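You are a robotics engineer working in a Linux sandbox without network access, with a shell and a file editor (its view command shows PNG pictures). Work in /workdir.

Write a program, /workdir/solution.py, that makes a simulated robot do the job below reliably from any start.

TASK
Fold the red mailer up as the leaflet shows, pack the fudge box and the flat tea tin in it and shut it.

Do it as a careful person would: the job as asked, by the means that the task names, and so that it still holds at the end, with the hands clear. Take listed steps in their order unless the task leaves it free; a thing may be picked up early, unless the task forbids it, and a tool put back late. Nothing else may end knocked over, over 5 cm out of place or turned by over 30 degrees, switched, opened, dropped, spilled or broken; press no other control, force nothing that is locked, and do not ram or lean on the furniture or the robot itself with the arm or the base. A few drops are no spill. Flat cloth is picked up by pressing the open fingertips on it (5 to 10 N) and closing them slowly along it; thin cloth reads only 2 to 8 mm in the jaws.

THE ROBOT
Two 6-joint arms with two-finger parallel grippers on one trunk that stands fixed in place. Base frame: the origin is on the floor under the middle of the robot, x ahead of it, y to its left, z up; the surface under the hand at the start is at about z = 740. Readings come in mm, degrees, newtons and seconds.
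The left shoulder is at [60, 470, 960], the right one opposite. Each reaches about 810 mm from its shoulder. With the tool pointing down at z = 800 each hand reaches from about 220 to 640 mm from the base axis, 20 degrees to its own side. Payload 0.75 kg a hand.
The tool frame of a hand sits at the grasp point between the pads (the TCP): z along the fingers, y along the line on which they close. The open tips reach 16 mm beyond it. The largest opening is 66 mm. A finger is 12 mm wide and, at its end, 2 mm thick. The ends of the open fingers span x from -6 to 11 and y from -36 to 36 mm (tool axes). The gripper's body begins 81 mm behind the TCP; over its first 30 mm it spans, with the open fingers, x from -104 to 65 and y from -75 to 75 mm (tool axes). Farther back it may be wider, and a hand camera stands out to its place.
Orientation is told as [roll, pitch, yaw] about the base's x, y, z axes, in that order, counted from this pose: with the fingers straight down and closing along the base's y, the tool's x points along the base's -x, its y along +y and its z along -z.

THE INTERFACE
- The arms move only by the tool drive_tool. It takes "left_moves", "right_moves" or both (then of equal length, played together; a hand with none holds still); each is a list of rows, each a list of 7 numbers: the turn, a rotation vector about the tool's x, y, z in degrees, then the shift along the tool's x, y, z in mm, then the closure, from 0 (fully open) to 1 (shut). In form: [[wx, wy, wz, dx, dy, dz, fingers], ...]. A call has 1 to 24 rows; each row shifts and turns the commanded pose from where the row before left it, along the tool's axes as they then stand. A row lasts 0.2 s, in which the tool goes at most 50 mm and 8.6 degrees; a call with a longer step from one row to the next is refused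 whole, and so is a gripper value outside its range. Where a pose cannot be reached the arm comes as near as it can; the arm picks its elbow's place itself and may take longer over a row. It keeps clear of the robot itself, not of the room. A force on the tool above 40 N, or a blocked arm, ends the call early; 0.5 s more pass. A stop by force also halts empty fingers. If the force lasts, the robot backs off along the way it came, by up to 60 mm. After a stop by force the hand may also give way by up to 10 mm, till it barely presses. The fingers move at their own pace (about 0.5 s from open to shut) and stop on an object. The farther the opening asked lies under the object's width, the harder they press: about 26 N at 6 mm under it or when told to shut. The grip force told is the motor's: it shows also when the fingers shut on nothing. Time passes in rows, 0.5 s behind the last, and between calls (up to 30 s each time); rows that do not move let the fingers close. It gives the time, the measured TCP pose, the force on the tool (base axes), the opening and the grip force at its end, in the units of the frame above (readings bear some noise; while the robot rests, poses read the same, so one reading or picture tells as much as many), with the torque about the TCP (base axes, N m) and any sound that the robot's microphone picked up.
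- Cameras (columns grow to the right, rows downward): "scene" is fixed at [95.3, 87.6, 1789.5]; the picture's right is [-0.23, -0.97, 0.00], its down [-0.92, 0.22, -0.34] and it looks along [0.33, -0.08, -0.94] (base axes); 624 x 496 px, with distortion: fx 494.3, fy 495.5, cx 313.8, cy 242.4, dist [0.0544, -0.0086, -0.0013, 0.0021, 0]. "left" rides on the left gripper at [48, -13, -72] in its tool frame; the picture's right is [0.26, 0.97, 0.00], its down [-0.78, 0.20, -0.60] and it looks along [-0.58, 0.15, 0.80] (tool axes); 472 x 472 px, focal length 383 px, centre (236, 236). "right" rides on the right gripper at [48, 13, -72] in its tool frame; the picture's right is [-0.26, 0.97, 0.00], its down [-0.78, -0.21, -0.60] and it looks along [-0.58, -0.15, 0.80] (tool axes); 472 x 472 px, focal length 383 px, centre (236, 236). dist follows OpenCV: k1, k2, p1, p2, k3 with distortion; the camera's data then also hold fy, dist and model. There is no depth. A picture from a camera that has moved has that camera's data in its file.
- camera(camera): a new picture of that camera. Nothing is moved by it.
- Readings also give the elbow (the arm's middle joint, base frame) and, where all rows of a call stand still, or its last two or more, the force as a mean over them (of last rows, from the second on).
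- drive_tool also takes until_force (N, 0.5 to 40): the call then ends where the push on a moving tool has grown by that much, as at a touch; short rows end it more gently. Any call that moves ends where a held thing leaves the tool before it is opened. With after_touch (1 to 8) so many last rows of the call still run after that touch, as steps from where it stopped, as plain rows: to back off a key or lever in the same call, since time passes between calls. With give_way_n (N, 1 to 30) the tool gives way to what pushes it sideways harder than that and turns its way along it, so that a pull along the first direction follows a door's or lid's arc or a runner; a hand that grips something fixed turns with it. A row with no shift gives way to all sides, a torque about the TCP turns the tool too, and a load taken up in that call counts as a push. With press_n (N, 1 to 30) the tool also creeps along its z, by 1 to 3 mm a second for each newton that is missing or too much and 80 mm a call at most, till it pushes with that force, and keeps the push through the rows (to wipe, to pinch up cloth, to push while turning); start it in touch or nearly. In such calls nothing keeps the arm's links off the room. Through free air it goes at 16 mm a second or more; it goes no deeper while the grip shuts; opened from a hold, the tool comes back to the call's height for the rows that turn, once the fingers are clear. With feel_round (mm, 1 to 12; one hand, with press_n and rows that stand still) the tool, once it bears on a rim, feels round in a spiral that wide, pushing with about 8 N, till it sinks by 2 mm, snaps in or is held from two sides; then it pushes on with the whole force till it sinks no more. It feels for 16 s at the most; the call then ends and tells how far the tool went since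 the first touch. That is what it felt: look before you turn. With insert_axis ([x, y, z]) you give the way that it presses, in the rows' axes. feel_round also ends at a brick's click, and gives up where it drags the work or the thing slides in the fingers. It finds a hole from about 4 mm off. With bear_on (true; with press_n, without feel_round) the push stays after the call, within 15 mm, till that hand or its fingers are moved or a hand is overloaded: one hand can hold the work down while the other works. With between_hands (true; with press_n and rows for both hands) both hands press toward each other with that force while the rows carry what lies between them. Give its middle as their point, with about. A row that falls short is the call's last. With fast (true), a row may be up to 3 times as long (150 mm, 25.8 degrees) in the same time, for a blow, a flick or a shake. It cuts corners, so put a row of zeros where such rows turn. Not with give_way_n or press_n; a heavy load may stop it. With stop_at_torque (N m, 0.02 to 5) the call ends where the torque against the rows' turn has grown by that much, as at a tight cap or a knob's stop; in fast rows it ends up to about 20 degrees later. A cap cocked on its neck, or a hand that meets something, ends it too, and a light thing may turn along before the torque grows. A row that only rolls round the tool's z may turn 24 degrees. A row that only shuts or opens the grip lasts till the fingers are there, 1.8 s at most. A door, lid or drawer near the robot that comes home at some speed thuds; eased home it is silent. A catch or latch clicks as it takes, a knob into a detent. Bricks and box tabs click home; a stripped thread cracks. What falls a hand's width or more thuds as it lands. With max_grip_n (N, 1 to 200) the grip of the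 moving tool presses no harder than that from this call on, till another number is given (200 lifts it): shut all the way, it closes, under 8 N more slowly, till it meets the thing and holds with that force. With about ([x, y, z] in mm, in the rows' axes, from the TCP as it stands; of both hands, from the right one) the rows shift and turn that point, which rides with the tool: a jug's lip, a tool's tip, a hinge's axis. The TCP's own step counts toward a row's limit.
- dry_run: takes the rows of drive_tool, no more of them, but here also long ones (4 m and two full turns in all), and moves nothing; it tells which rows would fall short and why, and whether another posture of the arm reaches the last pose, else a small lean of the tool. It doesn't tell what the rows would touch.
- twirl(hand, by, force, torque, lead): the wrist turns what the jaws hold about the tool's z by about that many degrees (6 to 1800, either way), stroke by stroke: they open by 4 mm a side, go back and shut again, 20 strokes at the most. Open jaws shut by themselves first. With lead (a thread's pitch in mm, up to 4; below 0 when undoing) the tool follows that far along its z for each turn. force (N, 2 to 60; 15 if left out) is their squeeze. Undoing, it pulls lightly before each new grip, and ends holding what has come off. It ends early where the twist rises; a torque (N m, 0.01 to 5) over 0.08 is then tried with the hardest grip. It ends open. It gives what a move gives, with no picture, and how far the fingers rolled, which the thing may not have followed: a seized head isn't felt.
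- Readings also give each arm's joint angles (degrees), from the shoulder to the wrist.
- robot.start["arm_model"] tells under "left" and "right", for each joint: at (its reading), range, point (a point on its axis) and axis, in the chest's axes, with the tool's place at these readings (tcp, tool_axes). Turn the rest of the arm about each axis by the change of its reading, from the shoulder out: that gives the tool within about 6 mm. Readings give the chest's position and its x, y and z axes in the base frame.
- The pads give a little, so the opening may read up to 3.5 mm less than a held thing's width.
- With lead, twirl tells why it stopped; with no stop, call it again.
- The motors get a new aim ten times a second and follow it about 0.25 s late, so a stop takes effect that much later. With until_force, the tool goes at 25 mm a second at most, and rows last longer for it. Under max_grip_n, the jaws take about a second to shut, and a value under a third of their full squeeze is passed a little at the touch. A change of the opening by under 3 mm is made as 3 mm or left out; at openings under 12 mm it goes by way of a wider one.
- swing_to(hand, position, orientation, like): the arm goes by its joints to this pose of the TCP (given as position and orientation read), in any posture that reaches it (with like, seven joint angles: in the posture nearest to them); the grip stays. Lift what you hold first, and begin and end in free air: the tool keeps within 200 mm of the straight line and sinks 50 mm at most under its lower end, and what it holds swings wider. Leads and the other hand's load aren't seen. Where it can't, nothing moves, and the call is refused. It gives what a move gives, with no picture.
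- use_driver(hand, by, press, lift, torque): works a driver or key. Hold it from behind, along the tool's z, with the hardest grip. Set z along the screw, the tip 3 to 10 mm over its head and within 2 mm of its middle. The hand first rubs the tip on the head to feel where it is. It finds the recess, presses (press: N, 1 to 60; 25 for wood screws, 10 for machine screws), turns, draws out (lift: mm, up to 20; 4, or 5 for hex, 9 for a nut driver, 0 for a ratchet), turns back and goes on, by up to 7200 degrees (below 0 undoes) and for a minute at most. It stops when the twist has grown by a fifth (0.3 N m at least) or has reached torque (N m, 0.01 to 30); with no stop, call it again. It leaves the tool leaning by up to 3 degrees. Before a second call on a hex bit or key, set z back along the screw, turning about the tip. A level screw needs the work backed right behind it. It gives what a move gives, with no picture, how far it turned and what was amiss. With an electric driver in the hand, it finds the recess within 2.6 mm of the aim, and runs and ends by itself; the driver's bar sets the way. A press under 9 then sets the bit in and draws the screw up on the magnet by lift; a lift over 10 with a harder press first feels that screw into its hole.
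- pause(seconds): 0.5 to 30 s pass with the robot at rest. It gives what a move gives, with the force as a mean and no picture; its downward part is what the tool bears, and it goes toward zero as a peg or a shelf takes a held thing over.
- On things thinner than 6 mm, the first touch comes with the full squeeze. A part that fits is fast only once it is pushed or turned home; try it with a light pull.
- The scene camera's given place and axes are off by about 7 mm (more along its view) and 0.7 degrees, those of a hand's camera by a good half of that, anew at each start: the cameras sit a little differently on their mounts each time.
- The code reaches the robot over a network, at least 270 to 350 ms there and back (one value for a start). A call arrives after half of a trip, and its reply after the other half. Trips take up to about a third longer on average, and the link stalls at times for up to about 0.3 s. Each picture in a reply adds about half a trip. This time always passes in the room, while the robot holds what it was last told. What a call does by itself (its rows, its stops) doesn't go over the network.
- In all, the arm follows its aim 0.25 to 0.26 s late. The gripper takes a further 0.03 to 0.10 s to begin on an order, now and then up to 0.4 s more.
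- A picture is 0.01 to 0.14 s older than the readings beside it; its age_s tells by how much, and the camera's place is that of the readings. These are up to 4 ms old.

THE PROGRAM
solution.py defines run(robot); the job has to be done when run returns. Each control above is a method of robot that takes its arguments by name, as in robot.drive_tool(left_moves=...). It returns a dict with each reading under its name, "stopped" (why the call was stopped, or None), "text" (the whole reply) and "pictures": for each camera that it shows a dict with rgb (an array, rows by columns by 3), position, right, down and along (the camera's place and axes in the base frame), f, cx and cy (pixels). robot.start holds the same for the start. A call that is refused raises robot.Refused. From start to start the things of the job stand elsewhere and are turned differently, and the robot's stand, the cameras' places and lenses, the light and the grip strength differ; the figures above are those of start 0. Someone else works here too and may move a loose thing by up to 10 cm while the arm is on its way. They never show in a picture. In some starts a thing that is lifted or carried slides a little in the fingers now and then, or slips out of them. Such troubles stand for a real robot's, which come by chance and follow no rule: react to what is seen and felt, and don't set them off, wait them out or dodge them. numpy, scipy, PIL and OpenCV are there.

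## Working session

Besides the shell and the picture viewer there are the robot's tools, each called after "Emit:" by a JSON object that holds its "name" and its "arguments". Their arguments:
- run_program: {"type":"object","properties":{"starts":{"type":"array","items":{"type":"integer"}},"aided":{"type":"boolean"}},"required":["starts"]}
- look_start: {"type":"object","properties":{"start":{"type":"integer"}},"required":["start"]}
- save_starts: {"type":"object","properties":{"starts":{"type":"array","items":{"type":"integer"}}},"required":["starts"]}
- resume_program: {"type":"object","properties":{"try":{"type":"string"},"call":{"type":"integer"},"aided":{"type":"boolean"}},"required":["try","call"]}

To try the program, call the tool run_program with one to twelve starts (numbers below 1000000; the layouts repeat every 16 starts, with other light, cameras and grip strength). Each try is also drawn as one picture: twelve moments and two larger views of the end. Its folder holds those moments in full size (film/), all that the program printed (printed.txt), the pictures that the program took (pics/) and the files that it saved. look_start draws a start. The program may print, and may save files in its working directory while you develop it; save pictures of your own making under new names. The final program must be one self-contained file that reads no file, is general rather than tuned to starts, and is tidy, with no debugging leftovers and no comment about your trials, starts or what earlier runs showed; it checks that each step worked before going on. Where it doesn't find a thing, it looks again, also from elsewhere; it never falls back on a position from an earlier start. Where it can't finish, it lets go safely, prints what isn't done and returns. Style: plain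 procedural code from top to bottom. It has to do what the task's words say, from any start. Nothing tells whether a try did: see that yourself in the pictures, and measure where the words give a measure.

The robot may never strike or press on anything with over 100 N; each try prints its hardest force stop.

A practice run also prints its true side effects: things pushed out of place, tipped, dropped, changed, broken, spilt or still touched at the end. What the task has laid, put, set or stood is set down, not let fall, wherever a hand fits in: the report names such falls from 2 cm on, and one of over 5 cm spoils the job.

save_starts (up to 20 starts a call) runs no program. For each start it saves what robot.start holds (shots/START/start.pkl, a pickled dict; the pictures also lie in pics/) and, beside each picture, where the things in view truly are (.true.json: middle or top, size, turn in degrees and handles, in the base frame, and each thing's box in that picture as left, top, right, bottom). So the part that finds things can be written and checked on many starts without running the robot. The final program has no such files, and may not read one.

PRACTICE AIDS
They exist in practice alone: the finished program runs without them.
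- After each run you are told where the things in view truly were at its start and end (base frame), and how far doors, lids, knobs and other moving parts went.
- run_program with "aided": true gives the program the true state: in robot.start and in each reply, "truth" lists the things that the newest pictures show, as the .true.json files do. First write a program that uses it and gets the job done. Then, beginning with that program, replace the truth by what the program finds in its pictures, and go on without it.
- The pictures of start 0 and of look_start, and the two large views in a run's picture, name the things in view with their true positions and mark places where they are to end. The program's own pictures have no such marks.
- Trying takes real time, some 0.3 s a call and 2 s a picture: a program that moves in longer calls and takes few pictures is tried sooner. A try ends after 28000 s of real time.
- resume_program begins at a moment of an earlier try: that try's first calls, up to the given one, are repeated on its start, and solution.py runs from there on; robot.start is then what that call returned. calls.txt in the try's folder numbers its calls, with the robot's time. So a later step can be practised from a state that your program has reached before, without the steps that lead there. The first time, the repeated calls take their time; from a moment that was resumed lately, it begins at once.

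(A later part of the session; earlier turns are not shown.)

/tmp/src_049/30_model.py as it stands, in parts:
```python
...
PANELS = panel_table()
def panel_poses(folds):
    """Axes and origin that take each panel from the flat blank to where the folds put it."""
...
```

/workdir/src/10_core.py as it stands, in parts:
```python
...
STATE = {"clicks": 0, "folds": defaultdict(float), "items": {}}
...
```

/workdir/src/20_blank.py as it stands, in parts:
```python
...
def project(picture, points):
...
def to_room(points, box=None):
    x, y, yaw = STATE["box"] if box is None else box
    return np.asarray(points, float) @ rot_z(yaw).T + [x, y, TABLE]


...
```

Emit:
{"name": "run_program", "arguments": {"starts": [1,2,3,5,8,9,11,12], "aided": true}}

```text
start 1: the program ran to its end; ended at 1484 s after 519 calls; force stops 0; side effects: none; picture: runs/052_start1/film.png
truly, at the start (base frame, mm): red mailer middle [337.0, 51.0, 741.0], turned -102.0 degrees; fudge box middle [276.0, 298.0, 748.0], turned -10.0 degrees; red mailer inside top [341.0, 51.0, 743.0], turned -102.0 degrees; flat tea tin middle [333.0, -232.0, 748.0], turned 34.0 degrees; red mailer right wall top middle [305.0, -95.0, 741.0], turned to -0.0 degrees (shut 90.0, open 0.0); red mailer right outer wall middle [312.0, -64.0, 741.0], turned to -0.0 degrees (shut 90.0, open 0.0); red mailer right inner wall middle [299.0, -126.0, 741.0], turned to -0.0 degrees (shut 90.0, open 0.0); red mailer right back ear middle [391.0, -70.0, 741.0], turned to 0.0 degrees (shut 90.0, open 0.0); red mailer left inner wall middle [375.0, 229.0, 741.0], turned to -0.0 degrees (shut 90.0, open 0.0); red mailer right front ear middle [237.0, -37.0, 741.0], turned to -0.0 degrees (shut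 90.0, open 0.0); red mailer left wall top middle [368.0, 198.0, 741.0], turned to -0.0 degrees (shut 90.0, open 0.0); red mailer right lid wing middle [472.0, -78.0, 741.0], turned to 0.0 degrees (shut 90.0, open 0.0); red mailer left back ear middle [437.0, 140.0, 741.0], turned to 0.0 degrees (shut 90.0, open 0.0); red mailer back wall middle [416.0, 34.0, 741.0], turned to -0.0 degrees (shut 90.0, open 0.0); red mailer left outer wall middle [361.0, 166.0, 741.0], turned to -0.0 degrees (shut 90.0, open 0.0); red mailer left lid wing middle [513.0, 114.0, 741.0], turned to 0.0 degrees (shut 90.0, open 0.0)
truly, at the end (base frame, mm): red mailer right wall top middle [372.0, -88.0, 799.0], turned to 93.4 degrees (shut 90.0, open 0.0); red mailer left wall top middle [381.0, 82.0, 799.0], turned to 93.1 degrees (shut 90.0, open 0.0); red mailer left outer wall middle [381.0, 86.0, 771.0], turned to 89.5 degrees (shut 90.0, open 0.0); red mailer right outer wall middle [371.0, -91.0, 771.0], turned to 89.5 degrees (shut 90.0, open 0.0); red mailer right lid wing middle [373.0, -80.0, 776.0], turned to 88.9 degrees (shut 90.0, open 0.0); red mailer left lid wing middle [382.0, 75.0, 776.0], turned to 88.9 degrees (shut 90.0, open 0.0); red mailer left inner wall middle [381.0, 79.0, 771.0], turned to 86.2 degrees (shut 90.0, open 0.0); red mailer right inner wall middle [372.0, -84.0, 771.0], turned to 85.9 degrees (shut 90.0, open 0.0); red mailer lid middle [377.0, -3.0, 797.0], turned to 91.5 degrees (shut 90.0, open 0.0); red mailer front wall middle [325.0, 0.0, 770.0], turned to 89.3 degrees (shut 90.0, open 0.0); red mailer tuck flap middle [328.0, 0.0, 769.0], turned to 88.1 degrees (shut 90.0, open 0.0); red mailer back wall middle [427.0, -6.0, 771.0],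 turned to 91.1 degrees (shut 90.0, open 0.0)
truly, parts that move: red mailer right wall top turns from 90 (shut) to 0 (open) degrees: -0 at the start, -0 to 95.1 on the way, 93.4 at the end; red mailer right outer wall turns from 90 (shut) to 0 (open) degrees: -0 at the start, -0 to 90.5 on the way, 89.5 at the end; red mailer right inner wall turns from 90 (shut) to 0 (open) degrees: -0 at the start, -0 to 108.5 on the way, 85.9 at the end; red mailer right back ear turns from 90 (shut) to 0 (open) degrees: 0 at the start, -30.8 to 159.6 on the way, 89.4 at the end; red mailer left inner wall turns from 90 (shut) to 0 (open) degrees: -0 at the start, -0.2 to 109.5 on the way, 86.2 at the end; red mailer right front ear turns from 90 (shut) to 0 (open) degrees: -0 at the start, -22.8 to 166.7 on the way, 89.4 at the end; red mailer left wall top turns from 90 (shut) to 0 (open) degrees: -0 at the start, -0 to 100.1 on the way, 93.1 at the end; red mailer right lid wing turns from 90 (shut) to 0 (open) degrees: 0 at the start, 0 to 161.3 on the way, 88.9 at the end

start 2: the program ran to its end; ended at 1552 s after 521 calls; force stops 0; side effects: none; picture: runs/052_start2/film.png
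truly, at the start (base frame, mm): red mailer middle [398.0, -40.0, 741.0], turned -17.0 degrees; fudge box middle [325.0, 394.0, 748.0], turned 12.0 degrees; red mailer inside top [399.0, -36.0, 743.0], turned -17.0 degrees; flat tea tin middle [418.0, -250.0, 748.0], turned 36.0 degrees; red mailer front wall middle [375.0, -117.0, 741.0], turned to 0.0 degrees (shut 90.0, open 0.0); red mailer left front ear middle [272.0, -85.0, 741.0], turned to -0.0 degrees (shut 90.0, open 0.0); red mailer left back ear middle [318.0, 66.0, 741.0], turned to 0.0 degrees (shut 90.0, open 0.0); red mailer left lid wing middle [350.0, 141.0, 741.0], turned to 0.0 degrees (shut 90.0, open 0.0); red mailer left wall top middle [254.0, 3.0, 741.0], turned to -0.0 degrees (shut 90.0, open 0.0); red mailer left inner wall middle [224.0, 12.0, 741.0], turned to -0.0 degrees (shut 90.0, open 0.0); red mailer left outer wall middle [285.0, -6.0, 741.0], turned to -0.0 degrees (shut 90.0, open 0.0); red mailer right front ear middle [478.0, -147.0, 741.0], turned to -0.0 degrees (shut 90.0, open 0.0); red mailer back wall middle [421.0, 37.0, 741.0], turned to -0.0 degrees (shut 90.0, open 0.0); red mailer lid middle [444.0, 112.0, 741.0], turned to -0.0 degrees (shut 90.0, open 0.0); red mailer right outer wall middle [510.0, -74.0, 741.0], turned to -0.0 degrees (shut 90.0, open 0.0); red mailer tuck flap middle [466.0, 184.0, 741.0], turned to -0.0 degrees (shut 90.0, open 0.0)
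truly, at the end (base frame, mm): red mailer left wall top middle [377.0, 84.0, 799.0], turned to 90.8 degrees (shut 90.0, open 0.0); red mailer right wall top middle [383.0, -86.0, 799.0], turned to 93.8 degrees (shut 90.0, open 0.0); red mailer left outer wall middle [377.0, 87.0, 771.0], turned to 89.5 degrees (shut 90.0, open 0.0); red mailer right outer wall middle [383.0, -90.0, 771.0], turned to 89.5 degrees (shut 90.0, open 0.0); red mailer left lid wing middle [379.0, 76.0, 776.0], turned to 88.9 degrees (shut 90.0, open 0.0); red mailer right lid wing middle [384.0, -79.0, 776.0], turned to 88.9 degrees (shut 90.0, open 0.0); red mailer left inner wall middle [377.0, 80.0, 771.0], turned to 88.5 degrees (shut 90.0, open 0.0); red mailer right inner wall middle [383.0, -83.0, 771.0], turned to 85.5 degrees (shut 90.0, open 0.0); red mailer lid middle [380.0, -1.0, 797.0], turned to 91.4 degrees (shut 90.0, open 0.0); red mailer front wall middle [328.0, -3.0, 770.0], turned to 89.2 degrees (shut 90.0, open 0.0); red mailer tuck flap middle [331.0, -3.0, 769.0], turned to 88.1 degrees (shut 90.0, open 0.0); red mailer back wall middle [431.0, 0.0, 771.0], turned to 91.2 degrees (shut 90.0, open 0.0)
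truly, parts that move: red mailer front wall turns from 90 (shut) to 0 (open) degrees: 0 at the start, 0 to 140 on the way, 89.2 at the end; red mailer left front ear turns from 90 (shut) to 0 (open) degrees: -0 at the start, -11.6 to 168.3 on the way, 89.4 at the end; red mailer left back ear turns from 90 (shut) to 0 (open) degrees: 0 at the start, -10.4 to 159.9 on the way, 89.4 at the end; red mailer left lid wing turns from 90 (shut) to 0 (open) degrees: 0 at the start, 0 to 172 on the way, 88.9 at the end; red mailer left wall top turns from 90 (shut) to 0 (open) degrees: -0 at the start, -0.1 to 94.3 on the way, 90.8 at the end; red mailer left inner wall turns from 90 (shut) to 0 (open) degrees: -0 at the start, -0 to 109.8 on the way, 88.5 at the end; red mailer left outer wall turns from 90 (shut) to 0 (open) degrees: -0 at the start, -0.1 to 90.5 on the way, 89.5 at the end; red mailer right front ear turns from 90 (shut) to 0 (open) degrees: -0 at the start, -9.6 to 163.6 on the way, 89.4 at the end

start 3: the program ran to its end; ended at 1630 s after 556 calls; force stops 0; side effects: none; picture: runs/052_start3/film.png
truly, at the start (base frame, mm): red mailer middle [381.0, 89.0, 741.0], turned -154.0 degrees; fudge box middle [421.0, 300.0, 748.0], turned -4.0 degrees; red mailer inside top [383.0, 85.0, 743.0], turned -154.0 degrees; flat tea tin middle [393.0, -224.0, 748.0], turned 11.0 degrees; red mailer right lid wing middle [364.0, -98.0, 741.0], turned to 0.0 degrees (shut 90.0, open 0.0); red mailer right back ear middle [320.0, -30.0, 741.0], turned to 0.0 degrees (shut 90.0, open 0.0); red mailer lid middle [452.0, -54.0, 741.0], turned to -0.0 degrees (shut 90.0, open 0.0); red mailer back wall middle [417.0, 16.0, 741.0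], turned to -0.0 degrees (shut 90.0, open 0.0); red mailer left front ear middle [442.0, 207.0, 741.0], turned to -0.0 degrees (shut 90.0, open 0.0); red mailer right outer wall middle [276.0, 37.0, 741.0], turned to -0.0 degrees (shut 90.0, open 0.0); red mailer right wall top middle [247.0, 22.0, 741.0], turned to -0.0 degrees (shut 90.0, open 0.0); red mailer right inner wall middle [218.0, 8.0, 741.0], turned to -0.0 degrees (shut 90.0, open 0.0); red mailer tuck flap middle [485.0, -122.0, 741.0], turned to -0.0 degrees (shut 90.0, open 0.0); red mailer left wall top middle [515.0, 155.0, 741.0], turned to -0.0 degrees (shut 90.0, open 0.0); red mailer left inner wall middle [544.0, 169.0, 741.0], turned to -0.0 degrees (shut 90.0, open 0.0); red mailer left outer wall middle [486.0, 141.0, 741.0], turned to -0.0 degrees (shut 90.0, open 0.0)
truly, at the end (base frame, mm): red mailer left wall top middle [377.0, 89.0, 799.0], turned to 93.1 degrees (shut 90.0, open 0.0); red mailer right wall top middle [375.0, -82.0, 799.0], turned to 93.1 degrees (shut 90.0, open 0.0); red mailer left outer wall middle [377.0, 92.0, 771.0], turned to 89.5 degrees (shut 90.0, open 0.0); red mailer left lid wing middle [378.0, 81.0, 776.0], turned to 88.9 degrees (shut 90.0, open 0.0); red mailer left inner wall middle [377.0, 85.0, 771.0], turned to 86.2 degrees (shut 90.0, open 0.0); red mailer right outer wall middle [375.0, -85.0, 771.0], turned to 89.5 degrees (shut 90.0, open 0.0); red mailer right lid wing middle [376.0, -74.0, 776.0], turned to 88.9 degrees (shut 90.0, open 0.0); red mailer right inner wall middle [375.0, -78.0, 771.0], turned to 86.2 degrees (shut 90.0, open 0.0); red mailer lid middle [377.0, 3.0, 797.0], turned to 91.5 degrees (shut 90.0, open 0.0);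 red mailer front wall middle [324.0, 4.0, 770.0], turned to 89.3 degrees (shut 90.0, open 0.0); red mailer tuck flap middle [327.0, 4.0, 769.0], turned to 88.0 degrees (shut 90.0, open 0.0); red mailer back wall middle [427.0, 3.0, 771.0], turned to 91.1 degrees (shut 90.0, open 0.0)
truly, parts that move: red mailer right lid wing turns from 90 (shut) to 0 (open) degrees: 0 at the start, -1.5 to 162.1 on the way, 88.9 at the end; red mailer right back ear turns from 90 (shut) to 0 (open) degrees: 0 at the start, -30.2 to 162.7 on the way, 89.4 at the end; red mailer lid turns from 90 (shut) to 0 (open) degrees: -0 at the start, -20.8 to 91.5 on the way, 91.5 at the end; red mailer back wall turns from 90 (shut) to 0 (open) degrees: -0 at the start, -0.4 to 145 on the way, 91.1 at the end; red mailer left front ear turns from 90 (shut) to 0 (open) degrees: -0 at the start, -21.2 to 168.2 on the way, 89.4 at the end; red mailer right outer wall turns from 90 (shut) to 0 (open) degrees: -0 at the start, -0.1 to 90.5 on the way, 89.5 at the end; red mailer right wall top turns from 90 (shut) to 0 (open) degrees: -0 at the start, -0 to 95.5 on the way, 93.1 at the end; red mailer right inner wall turns from 90 (shut) to 0 (open) degrees: -0 at the start, -0 to 108.7 on the way, 86.2 at the end
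Trying again: moving the flat tea tin aside, since the right hand has missed the flat tea tin.

start 5: the program ran to its end; ended at 1490 s after 512 calls; force stops 0; side effects: none; picture: runs/052_start5/film.png
truly, at the start (base frame, mm): red mailer middle [357.0, 87.0, 741.0], turned -74.0 degrees; fudge box middle [500.0, 326.0, 748.0], turned 103.0 degrees; red mailer inside top [361.0, 89.0, 743.0], turned -74.0 degrees; flat tea tin middle [343.0, -228.0, 748.0], turned -18.0 degrees; red mailer right front ear middle [310.0, -37.0, 741.0], turned to -0.0 degrees (shut 90.0, open 0.0); red mailer right wall top middle [397.0, -57.0, 741.0], turned to -0.0 degrees (shut 90.0, open 0.0); red mailer right outer wall middle [389.0, -26.0, 741.0], turned to -0.0 degrees (shut 90.0, open 0.0); red mailer right inner wall middle [406.0, -87.0, 741.0], turned to -0.0 degrees (shut 90.0, open 0.0); red mailer left inner wall middle [308.0, 262.0, 741.0], turned to -0.0 degrees (shut 90.0, open 0.0); red mailer left wall top middle [317.0, 232.0, 741.0], turned to -0.0 degrees (shut 90.0, open 0.0); red mailer left back ear middle [404.0, 212.0, 741.0], turned to 0.0 degrees (shut 90.0, open 0.0); red mailer left outer wall middle [325.0, 201.0, 741.0], turned to -0.0 degrees (shut 90.0, open 0.0); red mailer right back ear middle [462.0, 5.0, 741.0], turned to 0.0 degrees (shut 90.0, open 0.0); red mailer front wall middle [280.0, 66.0, 741.0], turned to 0.0 degrees (shut 90.0, open 0.0); red mailer left lid wing middle [484.0, 225.0, 741.0], turned to 0.0 degrees (shut 90.0, open 0.0); red mailer left front ear middle [252.0, 170.0, 741.0], turned to -0.0 degrees (shut 90.0, open 0.0)
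truly, at the end (base frame, mm): red mailer left wall top middle [383.0, 86.0, 799.0], turned to 93.2 degrees (shut 90.0, open 0.0); red mailer right wall top middle [384.0, -84.0, 799.0], turned to 93.2 degrees (shut 90.0, open 0.0); red mailer left outer wall middle [383.0, 90.0, 771.0], turned to 89.5 degrees (shut 90.0, open 0.0); red mailer left lid wing middle [384.0, 79.0, 776.0], turned to 88.9 degrees (shut 90.0, open 0.0); red mailer left inner wall middle [383.0, 83.0, 771.0], turned to 86.1 degrees (shut 90.0, open 0.0); red mailer right outer wall middle [384.0, -87.0, 771.0], turned to 89.5 degrees (shut 90.0, open 0.0); red mailer right lid wing middle [385.0, -76.0, 776.0], turned to 88.9 degrees (shut 90.0, open 0.0); red mailer right inner wall middle [384.0, -80.0, 771.0], turned to 86.1 degrees (shut 90.0, open 0.0); red mailer lid middle [384.0, 1.0, 797.0], turned to 91.4 degrees (shut 90.0, open 0.0); red mailer front wall middle [331.0, 1.0, 770.0], turned to 89.2 degrees (shut 90.0, open 0.0); red mailer tuck flap middle [334.0, 1.0, 769.0], turned to 88.2 degrees (shut 90.0, open 0.0); red mailer back wall middle [434.0, 2.0, 771.0], turned to 91.2 degrees (shut 90.0, open 0.0)
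truly, parts that move: red mailer right front ear turns from 90 (shut) to 0 (open) degrees: -0 at the start, -23.7 to 166.3 on the way, 89.4 at the end; red mailer right wall top turns from 90 (shut) to 0 (open) degrees: -0 at the start, -0.4 to 94.9 on the way, 93.2 at the end; red mailer right outer wall turns from 90 (shut) to 0 (open) degrees: -0 at the start, -0 to 90.8 on the way, 89.5 at the end; red mailer right inner wall turns from 90 (shut) to 0 (open) degrees: -0 at the start, -0.1 to 109.3 on the way, 86.1 at the end; red mailer left inner wall turns from 90 (shut) to 0 (open) degrees: -0 at the start, -0 to 109.4 on the way, 86.1 at the end; red mailer left wall top turns from 90 (shut) to 0 (open) degrees: -0 at the start, -0.4 to 97.5 on the way, 93.2 at the end; red mailer left back ear turns from 90 (shut) to 0 (open) degrees: 0 at the start, -10.1 to 160.5 on the way, 89.4 at the end; red mailer left outer wall turns from 90 (shut) to 0 (open) degrees: -0 at the start, -0.1 to 90.5 on the way, 89.5 at the end

start 8: the program ran to its end; ended at 1595 s after 546 calls; force stops 0; side effects: none; picture: runs/052_start8/film.png
truly, at the start (base frame, mm): red mailer middle [331.0, 123.0, 741.0], turned -105.0 degrees; fudge box middle [254.0, 383.0, 748.0], turned 62.0 degrees; red mailer inside top [335.0, 122.0, 743.0], turned -105.0 degrees; flat tea tin middle [335.0, -294.0, 748.0], turned 162.0 degrees; red mailer right wall top middle [293.0, -22.0, 741.0], turned to -0.0 degrees (shut 90.0, open 0.0); red mailer right outer wall middle [301.0, 9.0, 741.0], turned to -0.0 degrees (shut 90.0, open 0.0); red mailer right inner wall middle [285.0, -53.0, 741.0], turned to -0.0 degrees (shut 90.0, open 0.0); red mailer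 right front ear middle [227.0, 39.0, 741.0], turned to -0.0 degrees (shut 90.0, open 0.0); red mailer right back ear middle [380.0, -1.0, 741.0], turned to 0.0 degrees (shut 90.0, open 0.0); red mailer front wall middle [253.0, 143.0, 741.0], turned to 0.0 degrees (shut 90.0, open 0.0); red mailer back wall middle [409.0, 102.0, 741.0], turned to -0.0 degrees (shut 90.0, open 0.0); red mailer right lid wing middle [461.0, -13.0, 741.0], turned to 0.0 degrees (shut 90.0, open 0.0); red mailer lid middle [485.0, 82.0, 741.0], turned to -0.0 degrees (shut 90.0, open 0.0); red mailer left inner wall middle [377.0, 298.0, 741.0], turned to -0.0 degrees (shut 90.0, open 0.0); red mailer left outer wall middle [361.0, 236.0, 741.0], turned to -0.0 degrees (shut 90.0, open 0.0); red mailer left front ear middle [282.0, 247.0, 741.0], turned to -0.0 degrees (shut 90.0, open 0.0)
truly, at the end (base frame, mm): red mailer right wall top middle [393.0, -86.0, 799.0], turned to 90.7 degrees (shut 90.0, open 0.0); red mailer left wall top middle [387.0, 84.0, 800.0], turned to 89.9 degrees (shut 90.0, open 0.0); red mailer right outer wall middle [394.0, -90.0, 771.0], turned to 89.5 degrees (shut 90.0, open 0.0); red mailer left outer wall middle [387.0, 87.0, 771.0], turned to 89.5 degrees (shut 90.0, open 0.0); red mailer right lid wing middle [394.0, -78.0, 776.0], turned to 88.9 degrees (shut 90.0, open 0.0); red mailer right inner wall middle [393.0, -82.0, 771.0], turned to 88.6 degrees (shut 90.0, open 0.0); red mailer left lid wing middle [388.0, 76.0, 776.0], turned to 89.3 degrees (shut 90.0, open 0.0); red mailer left inner wall middle [387.0, 80.0, 771.0], turned to 89.4 degrees (shut 90.0, open 0.0); red mailer lid middle [391.0, -1.0, 797.0], turned to 91.3 degrees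 (shut 90.0, open 0.0); red mailer front wall middle [338.0, -3.0, 770.0], turned to 89.2 degrees (shut 90.0, open 0.0); red mailer tuck flap middle [341.0, -3.0, 769.0], turned to 88.2 degrees (shut 90.0, open 0.0); red mailer back wall middle [441.0, 1.0, 771.0], turned to 91.2 degrees (shut 90.0, open 0.0); mailer leaflet middle [748.0, 128.0, 873.0], turned -87.0 degrees
truly, parts that move: red mailer right wall top turns from 90 (shut) to 0 (open) degrees: -0 at the start, -0 to 95.5 on the way, 90.7 at the end; red mailer right outer wall turns from 90 (shut) to 0 (open) degrees: -0 at the start, -0.1 to 90.5 on the way, 89.5 at the end; red mailer right inner wall turns from 90 (shut) to 0 (open) degrees: -0 at the start, -0 to 110.6 on the way, 88.6 at the end; red mailer right front ear turns from 90 (shut) to 0 (open) degrees: -0 at the start, -23.4 to 163.7 on the way, 89.4 at the end; red mailer right back ear turns from 90 (shut) to 0 (open) degrees: 0 at the start, -30.5 to 168.1 on the way, 89.4 at the end; red mailer front wall turns from 90 (shut) to 0 (open) degrees: 0 at the start, 0 to 144.9 on the way, 89.2 at the end; red mailer back wall turns from 90 (shut) to 0 (open) degrees: -0 at the start, -0.2 to 144.9 on the way, 91.2 at the end; red mailer right lid wing turns from 90 (shut) to 0 (open) degrees: 0 at the start, -1.5 to 163.1 on the way, 88.9 at the end
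Trying again: packing the fudge box, since the left hand has missed the fudge box.

start 9: the program ran to its end; ended at 1492 s after 508 calls; force stops 0; side effects: none; picture: runs/052_start9/film.png
truly, at the start (base frame, mm): red mailer middle [385.0, -31.0, 741.0], turned -52.0 degrees; fudge box middle [361.0, 351.0, 748.0], turned 135.0 degrees; red mailer inside top [388.0, -28.0, 743.0], turned -52.0 degrees; flat tea tin middle [343.0, -423.0, 748.0], turned -158.0 degrees; red mailer left outer wall middle [314.0, 63.0, 741.0], turned to -0.0 degrees (shut 90.0, open 0.0); red mailer left back ear middle [382.0, 103.0, 741.0], turned to 0.0 degrees (shut 90.0, open 0.0); red mailer left wall top middle [294.0, 88.0, 741.0], turned to -0.0 degrees (shut 90.0, open 0.0); red mailer left inner wall middle [275.0, 113.0, 741.0], turned to -0.0 degrees (shut 90.0, open 0.0); red mailer left front ear middle [257.0, 6.0, 741.0], turned to -0.0 degrees (shut 90.0, open 0.0); red mailer back wall middle [449.0, 19.0, 741.0], turned to -0.0 degrees (shut 90.0, open 0.0); red mailer left lid wing middle [452.0, 145.0, 741.0], turned to 0.0 degrees (shut 90.0, open 0.0); red mailer front wall middle [322.0, -79.0, 741.0], turned to 0.0 degrees (shut 90.0, open 0.0); red mailer lid middle [512.0, 67.0, 741.0], turned to -0.0 degrees (shut 90.0, open 0.0); red mailer right front ear middle [388.0, -164.0, 741.0], turned to -0.0 degrees (shut 90.0, open 0.0); red mailer right outer wall middle [457.0, -124.0, 741.0], turned to -0.0 degrees (shut 90.0, open 0.0); red mailer right back ear middle [513.0, -68.0, 741.0], turned to 0.0 degrees (shut 90.0, open 0.0)
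truly, at the end (base frame, mm): red mailer left wall top middle [386.0, 87.0, 799.0], turned to 92.6 degrees (shut 90.0, open 0.0); red mailer right wall top middle [383.0, -84.0, 799.0], turned to 92.7 degrees (shut 90.0, open 0.0); red mailer left outer wall middle [386.0, 90.0, 771.0], turned to 89.5 degrees (shut 90.0, open 0.0); red mailer left lid wing middle [387.0, 79.0, 776.0], turned to 88.9 degrees (shut 90.0, open 0.0); red mailer left inner wall middle [386.0, 83.0, 771.0], turned to 86.6 degrees (shut 90.0, open 0.0); red mailer right outer wall middle [383.0, -87.0, 771.0], turned to 89.5 degrees (shut 90.0, open 0.0); red mailer right lid wing middle [384.0, -75.0, 776.0], turned to 89.7 degrees (shut 90.0, open 0.0); red mailer right inner wall middle [383.0, -80.0, 771.0], turned to 86.6 degrees (shut 90.0, open 0.0); red mailer lid middle [385.0, 2.0, 797.0], turned to 91.4 degrees (shut 90.0, open 0.0); red mailer front wall middle [332.0, 2.0, 770.0], turned to 89.2 degrees (shut 90.0, open 0.0); red mailer tuck flap middle [335.0, 2.0, 769.0], turned to 88.2 degrees (shut 90.0, open 0.0); red mailer back wall middle [435.0, 1.0, 771.0], turned to 91.2 degrees (shut 90.0, open 0.0)
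truly, parts that move: red mailer left outer wall turns from 90 (shut) to 0 (open) degrees: -0 at the start, -0 to 90.5 on the way, 89.5 at the end; red mailer left back ear turns from 90 (shut) to 0 (open) degrees: 0 at the start, -21.2 to 161.8 on the way, 89.4 at the end; red mailer left wall top turns from 90 (shut) to 0 (open) degrees: -0 at the start, -0 to 97.7 on the way, 92.6 at the end; red mailer left inner wall turns from 90 (shut) to 0 (open) degrees: -0 at the start, -0.3 to 109.9 on the way, 86.6 at the end; red mailer left front ear turns from 90 (shut) to 0 (open) degrees: -0 at the start, -17.3 to 166.1 on the way, 89.4 at the end; red mailer back wall turns from 90 (shut) to 0 (open) degrees: -0 at the start, -0.1 to 144.1 on the way, 91.2 at the end; red mailer left lid wing turns from 90 (shut) to 0 (open) degrees: 0 at the start, 0 to 161.9 on the way, 88.9 at the end; red mailer front wall turns from 90 (shut) to 0 (open) degrees: 0 at the start, 0 to 142.5 on the way, 89.2 at the end

start 11: the program ran to its end; ended at 1466 s after 518 calls; force stops 0; side effects: none; picture: runs/052_start11/film.png
truly, at the start (base frame, mm): red mailer middle [398.0, 80.0, 741.0], turned -146.0 degrees; fudge box middle [460.0, 338.0, 748.0], turned 59.0 degrees; red mailer inside top [400.0, 76.0, 743.0], turned -146.0 degrees; flat tea tin middle [528.0, -287.0, 748.0], turned -57.0 degrees; red mailer front wall middle [353.0, 146.0, 741.0], turned to 0.0 degrees (shut 90.0, open 0.0); red mailer right front ear middle [265.0, 85.0, 741.0], turned to -0.0 degrees (shut 90.0, open 0.0); red mailer left front ear middle [443.0, 205.0, 741.0], turned to -0.0 degrees (shut 90.0, open 0.0); red mailer right outer wall middle [301.0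, 14.0, 741.0], turned to -0.0 degrees (shut 90.0, open 0.0); red mailer right inner wall middle [248.0, -22.0, 741.0], turned to 0.0 degrees (shut 90.0, open 0.0); red mailer right wall top middle [274.0, -4.0, 741.0], turned to -0.0 degrees (shut 90.0, open 0.0); red mailer right back ear middle [354.0, -46.0, 741.0], turned to 0.0 degrees (shut 90.0, open 0.0); red mailer left outer wall middle [495.0, 146.0, 741.0], turned to -0.0 degrees (shut 90.0, open 0.0); red mailer right lid wing middle [407.0, -108.0, 741.0], turned to 0.0 degrees (shut 90.0, open 0.0); red mailer back wall middle [443.0, 13.0, 741.0], turned to -0.0 degrees (shut 90.0, open 0.0); red mailer left wall top middle [522.0, 164.0, 741.0], turned to -0.0 degrees (shut 90.0, open 0.0); red mailer left inner wall middle [548.0, 181.0, 741.0], turned to -0.0 degrees (shut 90.0, open 0.0)
truly, at the end (base frame, mm): red mailer left wall top middle [389.0, 85.0, 800.0], turned to 85.0 degrees (shut 90.0, open 0.0); red mailer right wall top middle [392.0, -86.0, 799.0], turned to 93.9 degrees (shut 90.0, open 0.0); red mailer left outer wall middle [389.0, 88.0, 771.0], turned to 89.5 degrees (shut 90.0, open 0.0); red mailer left lid wing middle [391.0, 77.0, 776.0], turned to 89.8 degrees (shut 90.0, open 0.0); red mailer left inner wall middle [389.0, 81.0, 772.0], turned to 94.2 degrees (shut 90.0, open 0.0); red mailer right outer wall middle [392.0, -89.0, 771.0], turned to 89.5 degrees (shut 90.0, open 0.0); red mailer right lid wing middle [393.0, -78.0, 776.0], turned to 88.9 degrees (shut 90.0, open 0.0); red mailer right inner wall middle [392.0, -82.0, 771.0], turned to 85.4 degrees (shut 90.0, open 0.0); red mailer lid middle [391.0, 0.0, 797.0], turned to 91.4 degrees (shut 90.0,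 open 0.0); red mailer front wall middle [339.0, -1.0, 770.0], turned to 89.2 degrees (shut 90.0, open 0.0); red mailer tuck flap middle [342.0, -1.0, 769.0], turned to 88.2 degrees (shut 90.0, open 0.0); red mailer back wall middle [442.0, 0.0, 771.0], turned to 91.2 degrees (shut 90.0, open 0.0)
truly, parts that move: red mailer front wall turns from 90 (shut) to 0 (open) degrees: 0 at the start, 0 to 144.7 on the way, 89.2 at the end; red mailer right front ear turns from 90 (shut) to 0 (open) degrees: -0 at the start, -22.6 to 167.4 on the way, 89.4 at the end; red mailer left front ear turns from 90 (shut) to 0 (open) degrees: -0 at the start, -22.7 to 166.5 on the way, 89.4 at the end; red mailer right outer wall turns from 90 (shut) to 0 (open) degrees: -0 at the start, -0.3 to 90.5 on the way, 89.5 at the end; red mailer right inner wall turns from 90 (shut) to 0 (open) degrees: 0 at the start, 0 to 109.7 on the way, 85.4 at the end; red mailer right wall top turns from 90 (shut) to 0 (open) degrees: -0 at the start, -0 to 94.3 on the way, 93.9 at the end; red mailer right back ear turns from 90 (shut) to 0 (open) degrees: 0 at the start, -29.3 to 160.1 on the way, 89.4 at the end; red mailer left outer wall turns from 90 (shut) to 0 (open) degrees: -0 at the start, -0 to 90.5 on the way, 89.5 at the end

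start 12: the program ran to its end; ended at 431 s after 169 calls; force stops 0; side effects: none; picture: runs/052_start12/film.png
truly, at the start (base frame, mm): red mailer middle [372.0, -49.0, 741.0], turned -102.0 degrees; fudge box middle [351.0, 414.0, 748.0], turned 106.0 degrees; red mailer inside top [376.0, -50.0, 743.0], turned -102.0 degrees; flat tea tin middle [360.0, -397.0, 748.0], turned 118.0 degrees; red mailer right outer wall middle [348.0, -164.0, 741.0], turned to -0.0 degrees (shut 90.0, open 0.0); red mailer right back ear middle [427.0, -171.0, 741.0], turned to 0.0 degrees (shut 90.0, open 0.0); red mailer right wall top middle [341.0, -196.0, 741.0], turned to -0.0 degrees (shut 90.0, open 0.0); red mailer right inner wall middle [334.0, -226.0, 741.0], turned to -0.0 degrees (shut 90.0, open 0.0); red mailer right front ear middle [272.0, -138.0, 741.0], turned to -0.0 degrees (shut 90.0, open 0.0); red mailer right lid wing middle [508.0, -179.0, 741.0], turned to 0.0 degrees (shut 90.0, open 0.0); red mailer back wall middle [451.0, -66.0, 741.0], turned to -0.0 degrees (shut 90.0, open 0.0); red mailer front wall middle [294.0, -32.0, 741.0], turned to 0.0 degrees (shut 90.0, open 0.0); red mailer lid middle [528.0, -83.0, 741.0], turned to -0.0 degrees (shut 90.0, open 0.0); red mailer tuck flap middle [602.0, -99.0, 741.0], turned to -0.0 degrees (shut 90.0, open 0.0); red mailer left back ear middle [472.0, 39.0, 741.0], turned to 0.0 degrees (shut 90.0, open 0.0); red mailer left front ear middle [318.0, 72.0, 741.0], turned to -0.0 degrees (shut 90.0, open 0.0)
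truly, at the end (base frame, mm): red mailer middle [343.0, 13.0, 741.0], turned -79.0 degrees; fudge box middle [351.0, 414.0, 748.0], turned 106.0 degrees; red mailer inside top [347.0, 14.0, 743.0], turned -79.0 degrees; flat tea tin middle [360.0, -397.0, 748.0], turned 118.0 degrees; red mailer left inner wall middle [307.0, 191.0, 742.0], turned to -0.0 degrees (shut 90.0, open 0.0); red mailer right inner wall middle [379.0, -164.0, 742.0], turned to -0.0 degrees (shut 90.0, open 0.0); red mailer left wall top middle [314.0, 160.0, 742.0], turned to 0.5 degrees (shut 90.0, open 0.0); red mailer left back ear middle [400.0, 134.0, 742.0], turned to 0.1 degrees (shut 90.0, open 0.0); red mailer right wall top middle [373.0, -133.0, 742.0], turned to 0.6 degrees (shut 90.0, open 0.0); red mailer left outer wall middle [320.0, 129.0, 742.0], turned to 0.0 degrees (shut 90.0, open 0.0); red mailer left lid wing middle [480.0, 141.0, 742.0], turned to 0.1 degrees (shut 90.0, open 0.0); red mailer right outer wall middle [367.0, -102.0, 741.0], turned to -0.0 degrees (shut 90.0, open 0.0); red mailer right front ear middle [287.0, -107.0, 745.0], turned to 9.0 degrees (shut 90.0, open 0.0); red mailer left front ear middle [245.0, 103.0, 742.0], turned to 0.1 degrees (shut 90.0, open 0.0); red mailer right back ear middle [442.0, -76.0, 742.0], turned to 0.1 degrees (shut 90.0, open 0.0); red mailer back wall middle [422.0, 30.0, 742.0], turned to 0.0 degrees (shut 90.0, open 0.0)
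truly, parts that move: red mailer right outer wall turns from 90 (shut) to 0 (open) degrees: -0 at the start, -0.1 to -0 on the way, -0 at the end; red mailer right back ear turns from 90 (shut) to 0 (open) degrees: 0 at the start, 0 to 0.1 on the way, 0.1 at the end; red mailer right wall top turns from 90 (shut) to 0 (open) degrees: -0 at the start, -0 to 0.6 on the way, 0.6 at the end; red mailer right inner wall turns from 90 (shut) to 0 (open) degrees: -0 at the start, -0 to -0 on the way, -0 at the end; red mailer right front ear turns from 90 (shut) to 0 (open) degrees: -0 at the start, -0 to 9 on the way, 9 at the end; red mailer right lid wing turns from 90 (shut) to 0 (open) degrees: 0 at the start, 0 to 0 on the way, 0 at the end; red mailer back wall turns from 90 (shut) to 0 (open) degrees: -0 at the start, -0 to -0 on the way, 0 at the end; red mailer front wall turns from 90 (shut) to 0 (open) degrees: 0 at the start, 0 to 0.2 on the way, 0 at the end
Trying again: standing the front wall up, since the right front ear has not come up.
Trying again: standing the front wall up, since the right front ear has not come up.
FAILED standing the front wall up
```

View /workdir/runs/052_start8/film.png

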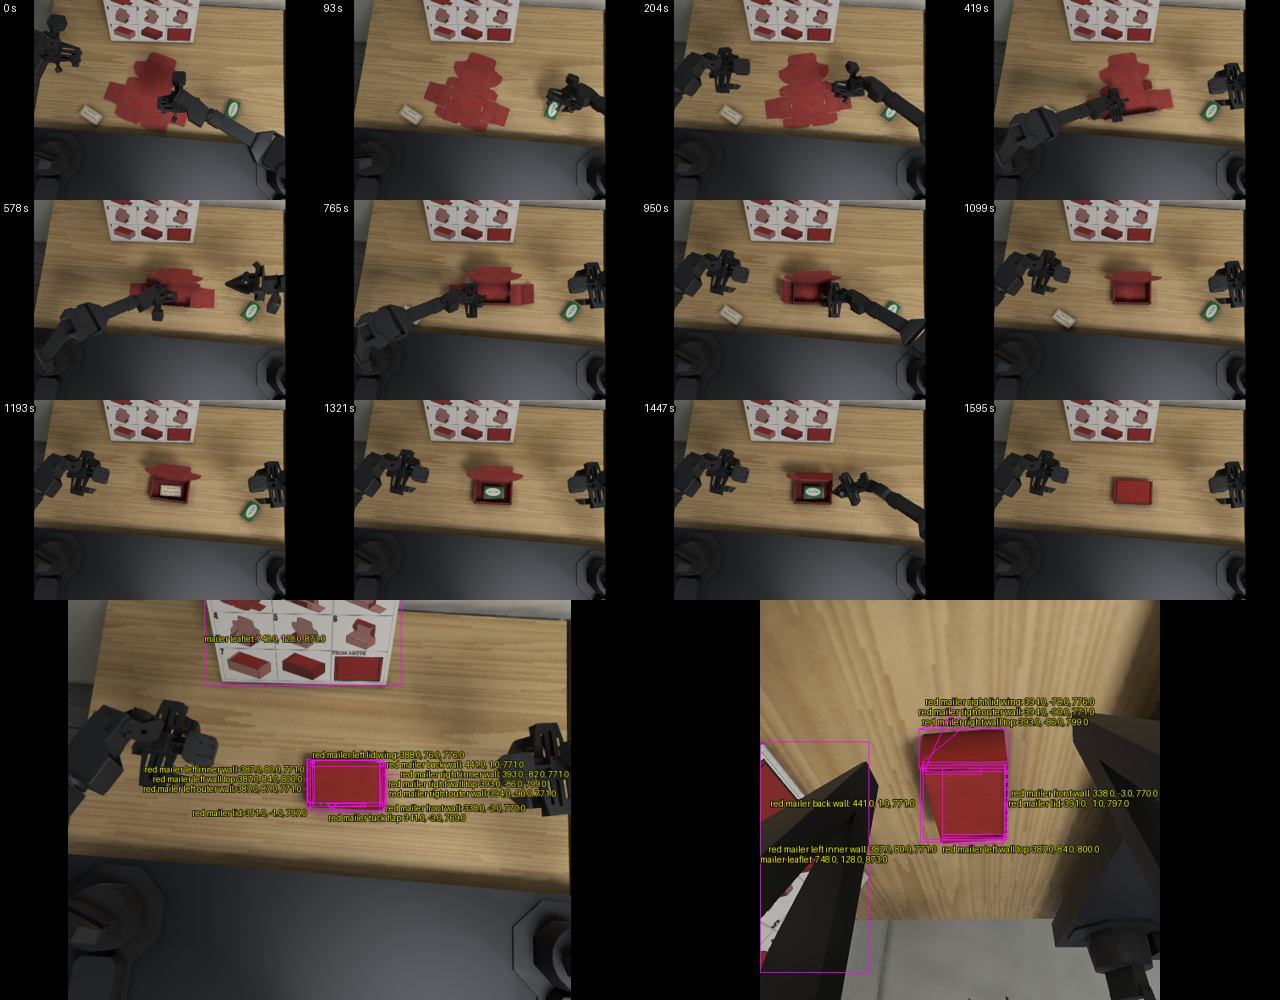

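```bash
cd /workdir; tail -12 runs/052_start12/log.txt | cut -c1-170; for s in 1 2 3 5 8 9 11; do echo "== $s" $(grep -c click runs/052_start$s/log.txt) clicks; grep -E "AGAIN|!!|items" runs/052_start$s/log.txt | cut -c1-150; grep -E " edge " runs/052_start$s/log.txt | sed -E 's/.*edge (.:\[[^]]*\]).*F(\[[^]]*\]).*/\1\2/' | tr -s ' ' | tr '\n' ' '; echo; done
```

```text
[80 188s] DONE moving the fudge box aside |  box 372 -49 741 yaw -102 tilt 0
[80 188s] DONE moving the flat tea tin aside |  box 372 -49 741 yaw -102 tilt 0
[95 232s] shoved l:[-119.2   12.4    3.5] e[-2.  -0.3 -0.3] F[2. 6. 6.] r:[118.8  12.1   3.2] e[ 2.5 -1.2 -0.6] F[-0. -7. 11.] |  box 350 9 741 yaw -84 tilt 0
[111 276s] shoved l:[-118.4   14.9    3.6] e[-1.2  2.2 -0.2] F[1. 6. 7.] r:[119.2  11.1   3.4] e[ 2.9 -2.2 -0.4] F[ 1. -8. 12.] |  box 342 12 741 yaw -79 tilt 0
[123 313s] hold l:[-21.1  -3.3   4.7] e[-0.7  0.6 -0.1] F[-2. -2. 26.] |  box 343 11 741 yaw -78 tilt 0
[129 326s] edge r:[129.6 -67.9   1.4] e[-2.2 -2.9  1.4] F[ 8. -3.  2.] |  box 343 11 741 yaw -78 tilt 0
[130 330s] top r:[ 88.9 -70.2  41.5] e[ 9.2 -5.4 -6.5] F[ 3. -2.  0.] |  box 343 11 741 yaw -78 tilt 0
[136 343s] AGAIN the right front ear has not come up |  box 343 11 741 yaw -78 tilt 0
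[148 380s] hold l:[-20.7  -3.2   4.7] e[-0.4  0.7 -0.2] F[-1.  1. 26.] |  box 343 11 741 yaw -78 tilt 0
[154 393s] edge r:[129.9 -67.6   2.4] e[-1.9 -2.6  2.4] F[ 5. -1.  2.] |  box 343 11 741 yaw -78 tilt 0
[155 397s] top r:[ 88.4 -70.8  42. ] e[ 8.3 -5.9 -6.2] F[ 4. -2. -1.] | Rfe=9 box 343 11 741 yaw -78 tilt 0
[161 410s] AGAIN the right front ear has not come up | Rfe=9 box 343 12 741 yaw -78 tilt 0
== 1 2 clicks
   items [('fudge', array([-1., -1., 11.]), 2, 0), ('flat ', array([391., -24.,   8.]), -75, 0)]
   items [('fudge', array([-1., -1., 11.]), 1, 0), ('flat ', array([ 6., -1., 28.]), -1, 0)]
r:[131.6 -66.7 1. ][11. -4. 4.] r:[131. 63.5 0.5][11. -6. 4.] r:[207.8 -30.9 0.6][ 9. -3. 5.] l:[-207.4 -31.8 0.8][-11. -6. 10.] 
== 2 2 clicks
   items [('fudge', array([-1., -1., 11.]), 1, 0), ('flat ', array([388.,  42.,   8.]), -71, 0)]
   items [('fudge', array([-2., -2., 11.]), 0, 0), ('flat ', array([-4., -1., 28.]), -1, 0)]
r:[130.3 -67.1 2.6][10. -6. 6.] r:[131.2 62. 3.1][10. -6. 6.] r:[207.5 -31.6 3.1][12. -9. 13.] l:[-207.6 -29.4 0.9][-13. -7. 13.] 
== 3 2 clicks
[57 141s] AGAIN the right hand has missed the flat tea tin |  box 381 89 741 yaw -154 tilt 0
   items [('fudge', array([-2., -1., 11.]), -1, 0), ('flat ', array([389., -58.,   8.]), 72, 0)]
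   items [('fudge', array([-2., -1., 11.]), 0, 0), ('flat ', array([ 4.,  1., 28.]), 0, 0)]
   !! 537 stopped in row 9 (left hand): the held thing left the tool; the commanded pose is now the measured one
   !! 538 stopped in row 3 (left hand): the held thing left the tool; the commanded pose is now the measured one
r:[131.4 -67.5 1.4][12. -6. 5.] r:[131.7 64.2 1.4][11. -6. 3.] r:[207.4 -31.6 1.8][12. -7. 9.] l:[-208.8 -31.2 0.9][-16. -8. 13.] 
== 5 2 clicks
   items [('fudge', array([-1., -1., 11.]), -1, 0), ('flat ', array([385., -44.,   8.]), 48, 0)]
   items [('fudge', array([-1., -1., 11.]), -1, 0), ('flat ', array([ 3.,  2., 28.]), -1, 0)]
r:[132.1 -68.8 1.2][12. -7. 4.] r:[131.2 62. 0.7][12. -8. 4.] r:[207.5 -30.9 0.7][16. -7. 11.] l:[-207. -30. 0.6][-14. -7. 12.] 
== 8 2 clicks
[369 1070s] AGAIN the left hand has missed the fudge box | B=89 F=90 Lbe=89 Lfe=89 Lin=84 Ltop=95 Rin=86 Rout=90 Rtop=94 box 389 4 742 yaw -86 tilt 0
   items [('fudge', array([ 5.,  0., 11.]), 5, 0), ('flat ', array([399., -40.,   8.]), 62, 0)]
   items [('fudge', array([ 5.,  2., 11.]), 4, 0), ('flat ', array([ 1.,  4., 28.]), -1, 0)]
r:[130.1 -66.7 0.1][12. -5. 6.] r:[131.4 60.2 -0.1][11. -6. 3.] r:[208.5 -31.4 -0. ][10. -4. 6.] l:[-207.9 -31.1 1.3][-15. -7. 15.] 
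== 9 2 clicks
   !! 272 stopped in row 2 (right hand): the held thing left the tool; the commanded pose is now the measured one
   !! 273 stopped in row 5 (right hand): the held thing left the tool; the commanded pose is now the measured one
   items [('fudge', array([-1., -2., 11.]), 0, 0), ('flat ', array([426., -36.,   8.]), -67, 0)]
   items [('fudge', array([-1., -2., 11.]), 0, 0), ('flat ', array([-4., -0., 28.]), -2, 0)]
r:[132.9 -68. 1. ][11. -4. 6.] r:[131.5 62.2 0.8][ 9. -4. 2.] r:[208.7 -31.2 0.5][13. -5. 8.] l:[-207.3 -31.3 0.8][-13. -8. 12.] 
== 11 2 clicks
   items [('fudge', array([ 1., -1., 11.]), 2, 0), ('flat ', array([383.,  48.,   8.]), 25, 0)]
   items [('fudge', array([ 1., -2., 11.]), 2, 0), ('flat ', array([ 2., -0., 28.]), 0, 0)]
r:[131.3 -67.3 1.1][12. -5. 5.] r:[131.6 62.4 1. ][12. -7. 6.] r:[208.1 -32.1 0.5][11. -7. 7.] l:[-208.7 -29.8 0.8][-16. -7. 13.] 
```

```bash
cd /workdir; cat > dev/vis.py <<'EOF'
import glob,pickle,sys,os,time
exec(''.join(open(f).read() for f in sorted(glob.glob('/workdir/src/*.py'))))
np.set_printoptions(linewidth=220,suppress=True,precision=1)
LONG={'F':'front','B':'back','LID':'lid','TUCK':'tuck'}
for _s in ('left','right'):
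    for _a,_b in (('front ear','fe'),('back ear','be'),('outer','out'),('top','top'),('inner','in'),('wing','wing')): LONG[_s[0].upper()+_b]=_s+' '+_a
SH={b:a for a,b in LONG.items()}
def sets(run): return sorted(glob.glob(f'/workdir/runs/{run}/v*.set'))
def load(f):
    d=pickle.load(open(f,'rb'))
    for p in d['pics']: p['rgb']=cv2.imdecode(p['rgb'],1)
    d['tfolds']={LONG[a]:b for a,b in d['parts'].items()}
    d['gbox']=None if d['tbox'] is None or 'gauge' not in d['state'] else d['tbox']+d['state']['gauge']
    return d
def crop(p,box,size=200,zoom=2):
    c=project(p,to_room([0,20,50],box)); s=size if p['name']=='scene' else int(size*1.8)
    M=np.array([[1,0,s/2-c[0]],[0,1,s/2-c[1]]])*(size*zoom/s)
    return cv2.warpAffine(p['rgb'],M,(size*zoom,size*zoom),flags=cv2.INTER_CUBIC),M
def draw(im,M,p,box,folds,col=(0,255,255)):
    P=panel_poses(folds)
    for n,(par,out,cr,ol) in PANELS.items():
        px=project(p,to_room(ol@P[n][0].T+P[n][1],box))@M[:,:2].T+M[:,2]
        cv2.polylines(im,[np.round(px*16).astype(np.int32)],True,col,1,cv2.LINE_AA,4)
def save(name,rows):
    w=max(sum(i.shape[1] for i in r) for r in rows)
    rows=[np.hstack(r) for r in rows]; rows=[np.pad(r,((0,0),(0,w-r.shape[1]),(0,0))) for r in rows]
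    cv2.imwrite(name,np.vstack(rows)[...,::-1])
EOF
cat > /tmp/v1.py <<'EOF'
exec(open('/workdir/dev/vis.py').read())
S=sets('052_start5')
for f in S:
    d=pickle.load(open(f,'rb')); print(f[-7:-4],d['tag'][0],''.join(p['name'][0] for p in d['pics']),[SH.get(x,x) for x in d['extra']] if d['tag']=='survey' else '',end=' | ')
EOF
python3 /tmp/v1.py
```

```text
037 i s  | 038 i s  | 041 i l  | 051 i s  | 054 i r  | 064 i s  | 069 s slr [] | 076 s s [] | 085 s slr [] | 091 s sr [] | 102 s sr ['Rfe'] | 122 s slr ['F', 'Rfe'] | 132 s slr [] | 138 s sr [] | 149 s sr ['Rbe'] | 172 s slr ['B', 'Rbe'] | 182 s slr [] | 188 s sr [] | 208 s slr ['Rfe', 'Rbe'] | 213 s sl [] | 232 s slr ['Lfe', 'Lbe'] | 243 s slr ['B'] | 249 s sr [] | 258 s sr ['Rout', 'Rtop', 'Rin'] | 269 s sr ['Rout', 'Rtop', 'Rin'] | 300 s slr ['Rout', 'Rtop', 'Rin'] | 306 s sl [] | 315 s sl ['Lout', 'Ltop', 'Lin'] | 326 s sl ['Lout', 'Ltop', 'Lin'] | 357 s slr ['Lout', 'Ltop', 'Lin'] | 360 i s  | 367 s sl [] | 370 i l  | 388 s slr [] | 391 i s  | 398 s sr [] | 401 i r  | 419 s slr [] | 425 s sr [] | 455 s slr ['TUCK', 'Rwing'] | 461 s sl [] | 483 s slr ['TUCK', 'Lwing'] | 489 s sl [] | 512 s slr ['LID', 'TUCK'] | 
```

```bash
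cd /workdir; cat > /tmp/v2.py <<'EOF'
exec(open('/workdir/dev/vis.py').read())
rows=[]
for ns in (['102','172'],['232','269'],['388','483']):
    r=[]
    for n in ns:
        d=load(f'/workdir/runs/052_start5/v{n}.set'); STATE.update(d['state']); box=d['gbox'] if d['gbox'] is not None else STATE['box']
        for p in d['pics']:
            im,M=crop(p,box,210,1.5 and 2); r.append(cv2.resize(im,(340,340),interpolation=cv2.INTER_AREA))
    rows.append(r)
save('/tmp/m.png',rows)
EOF
python3 /tmp/v2.py
```

```text
(no output)
```

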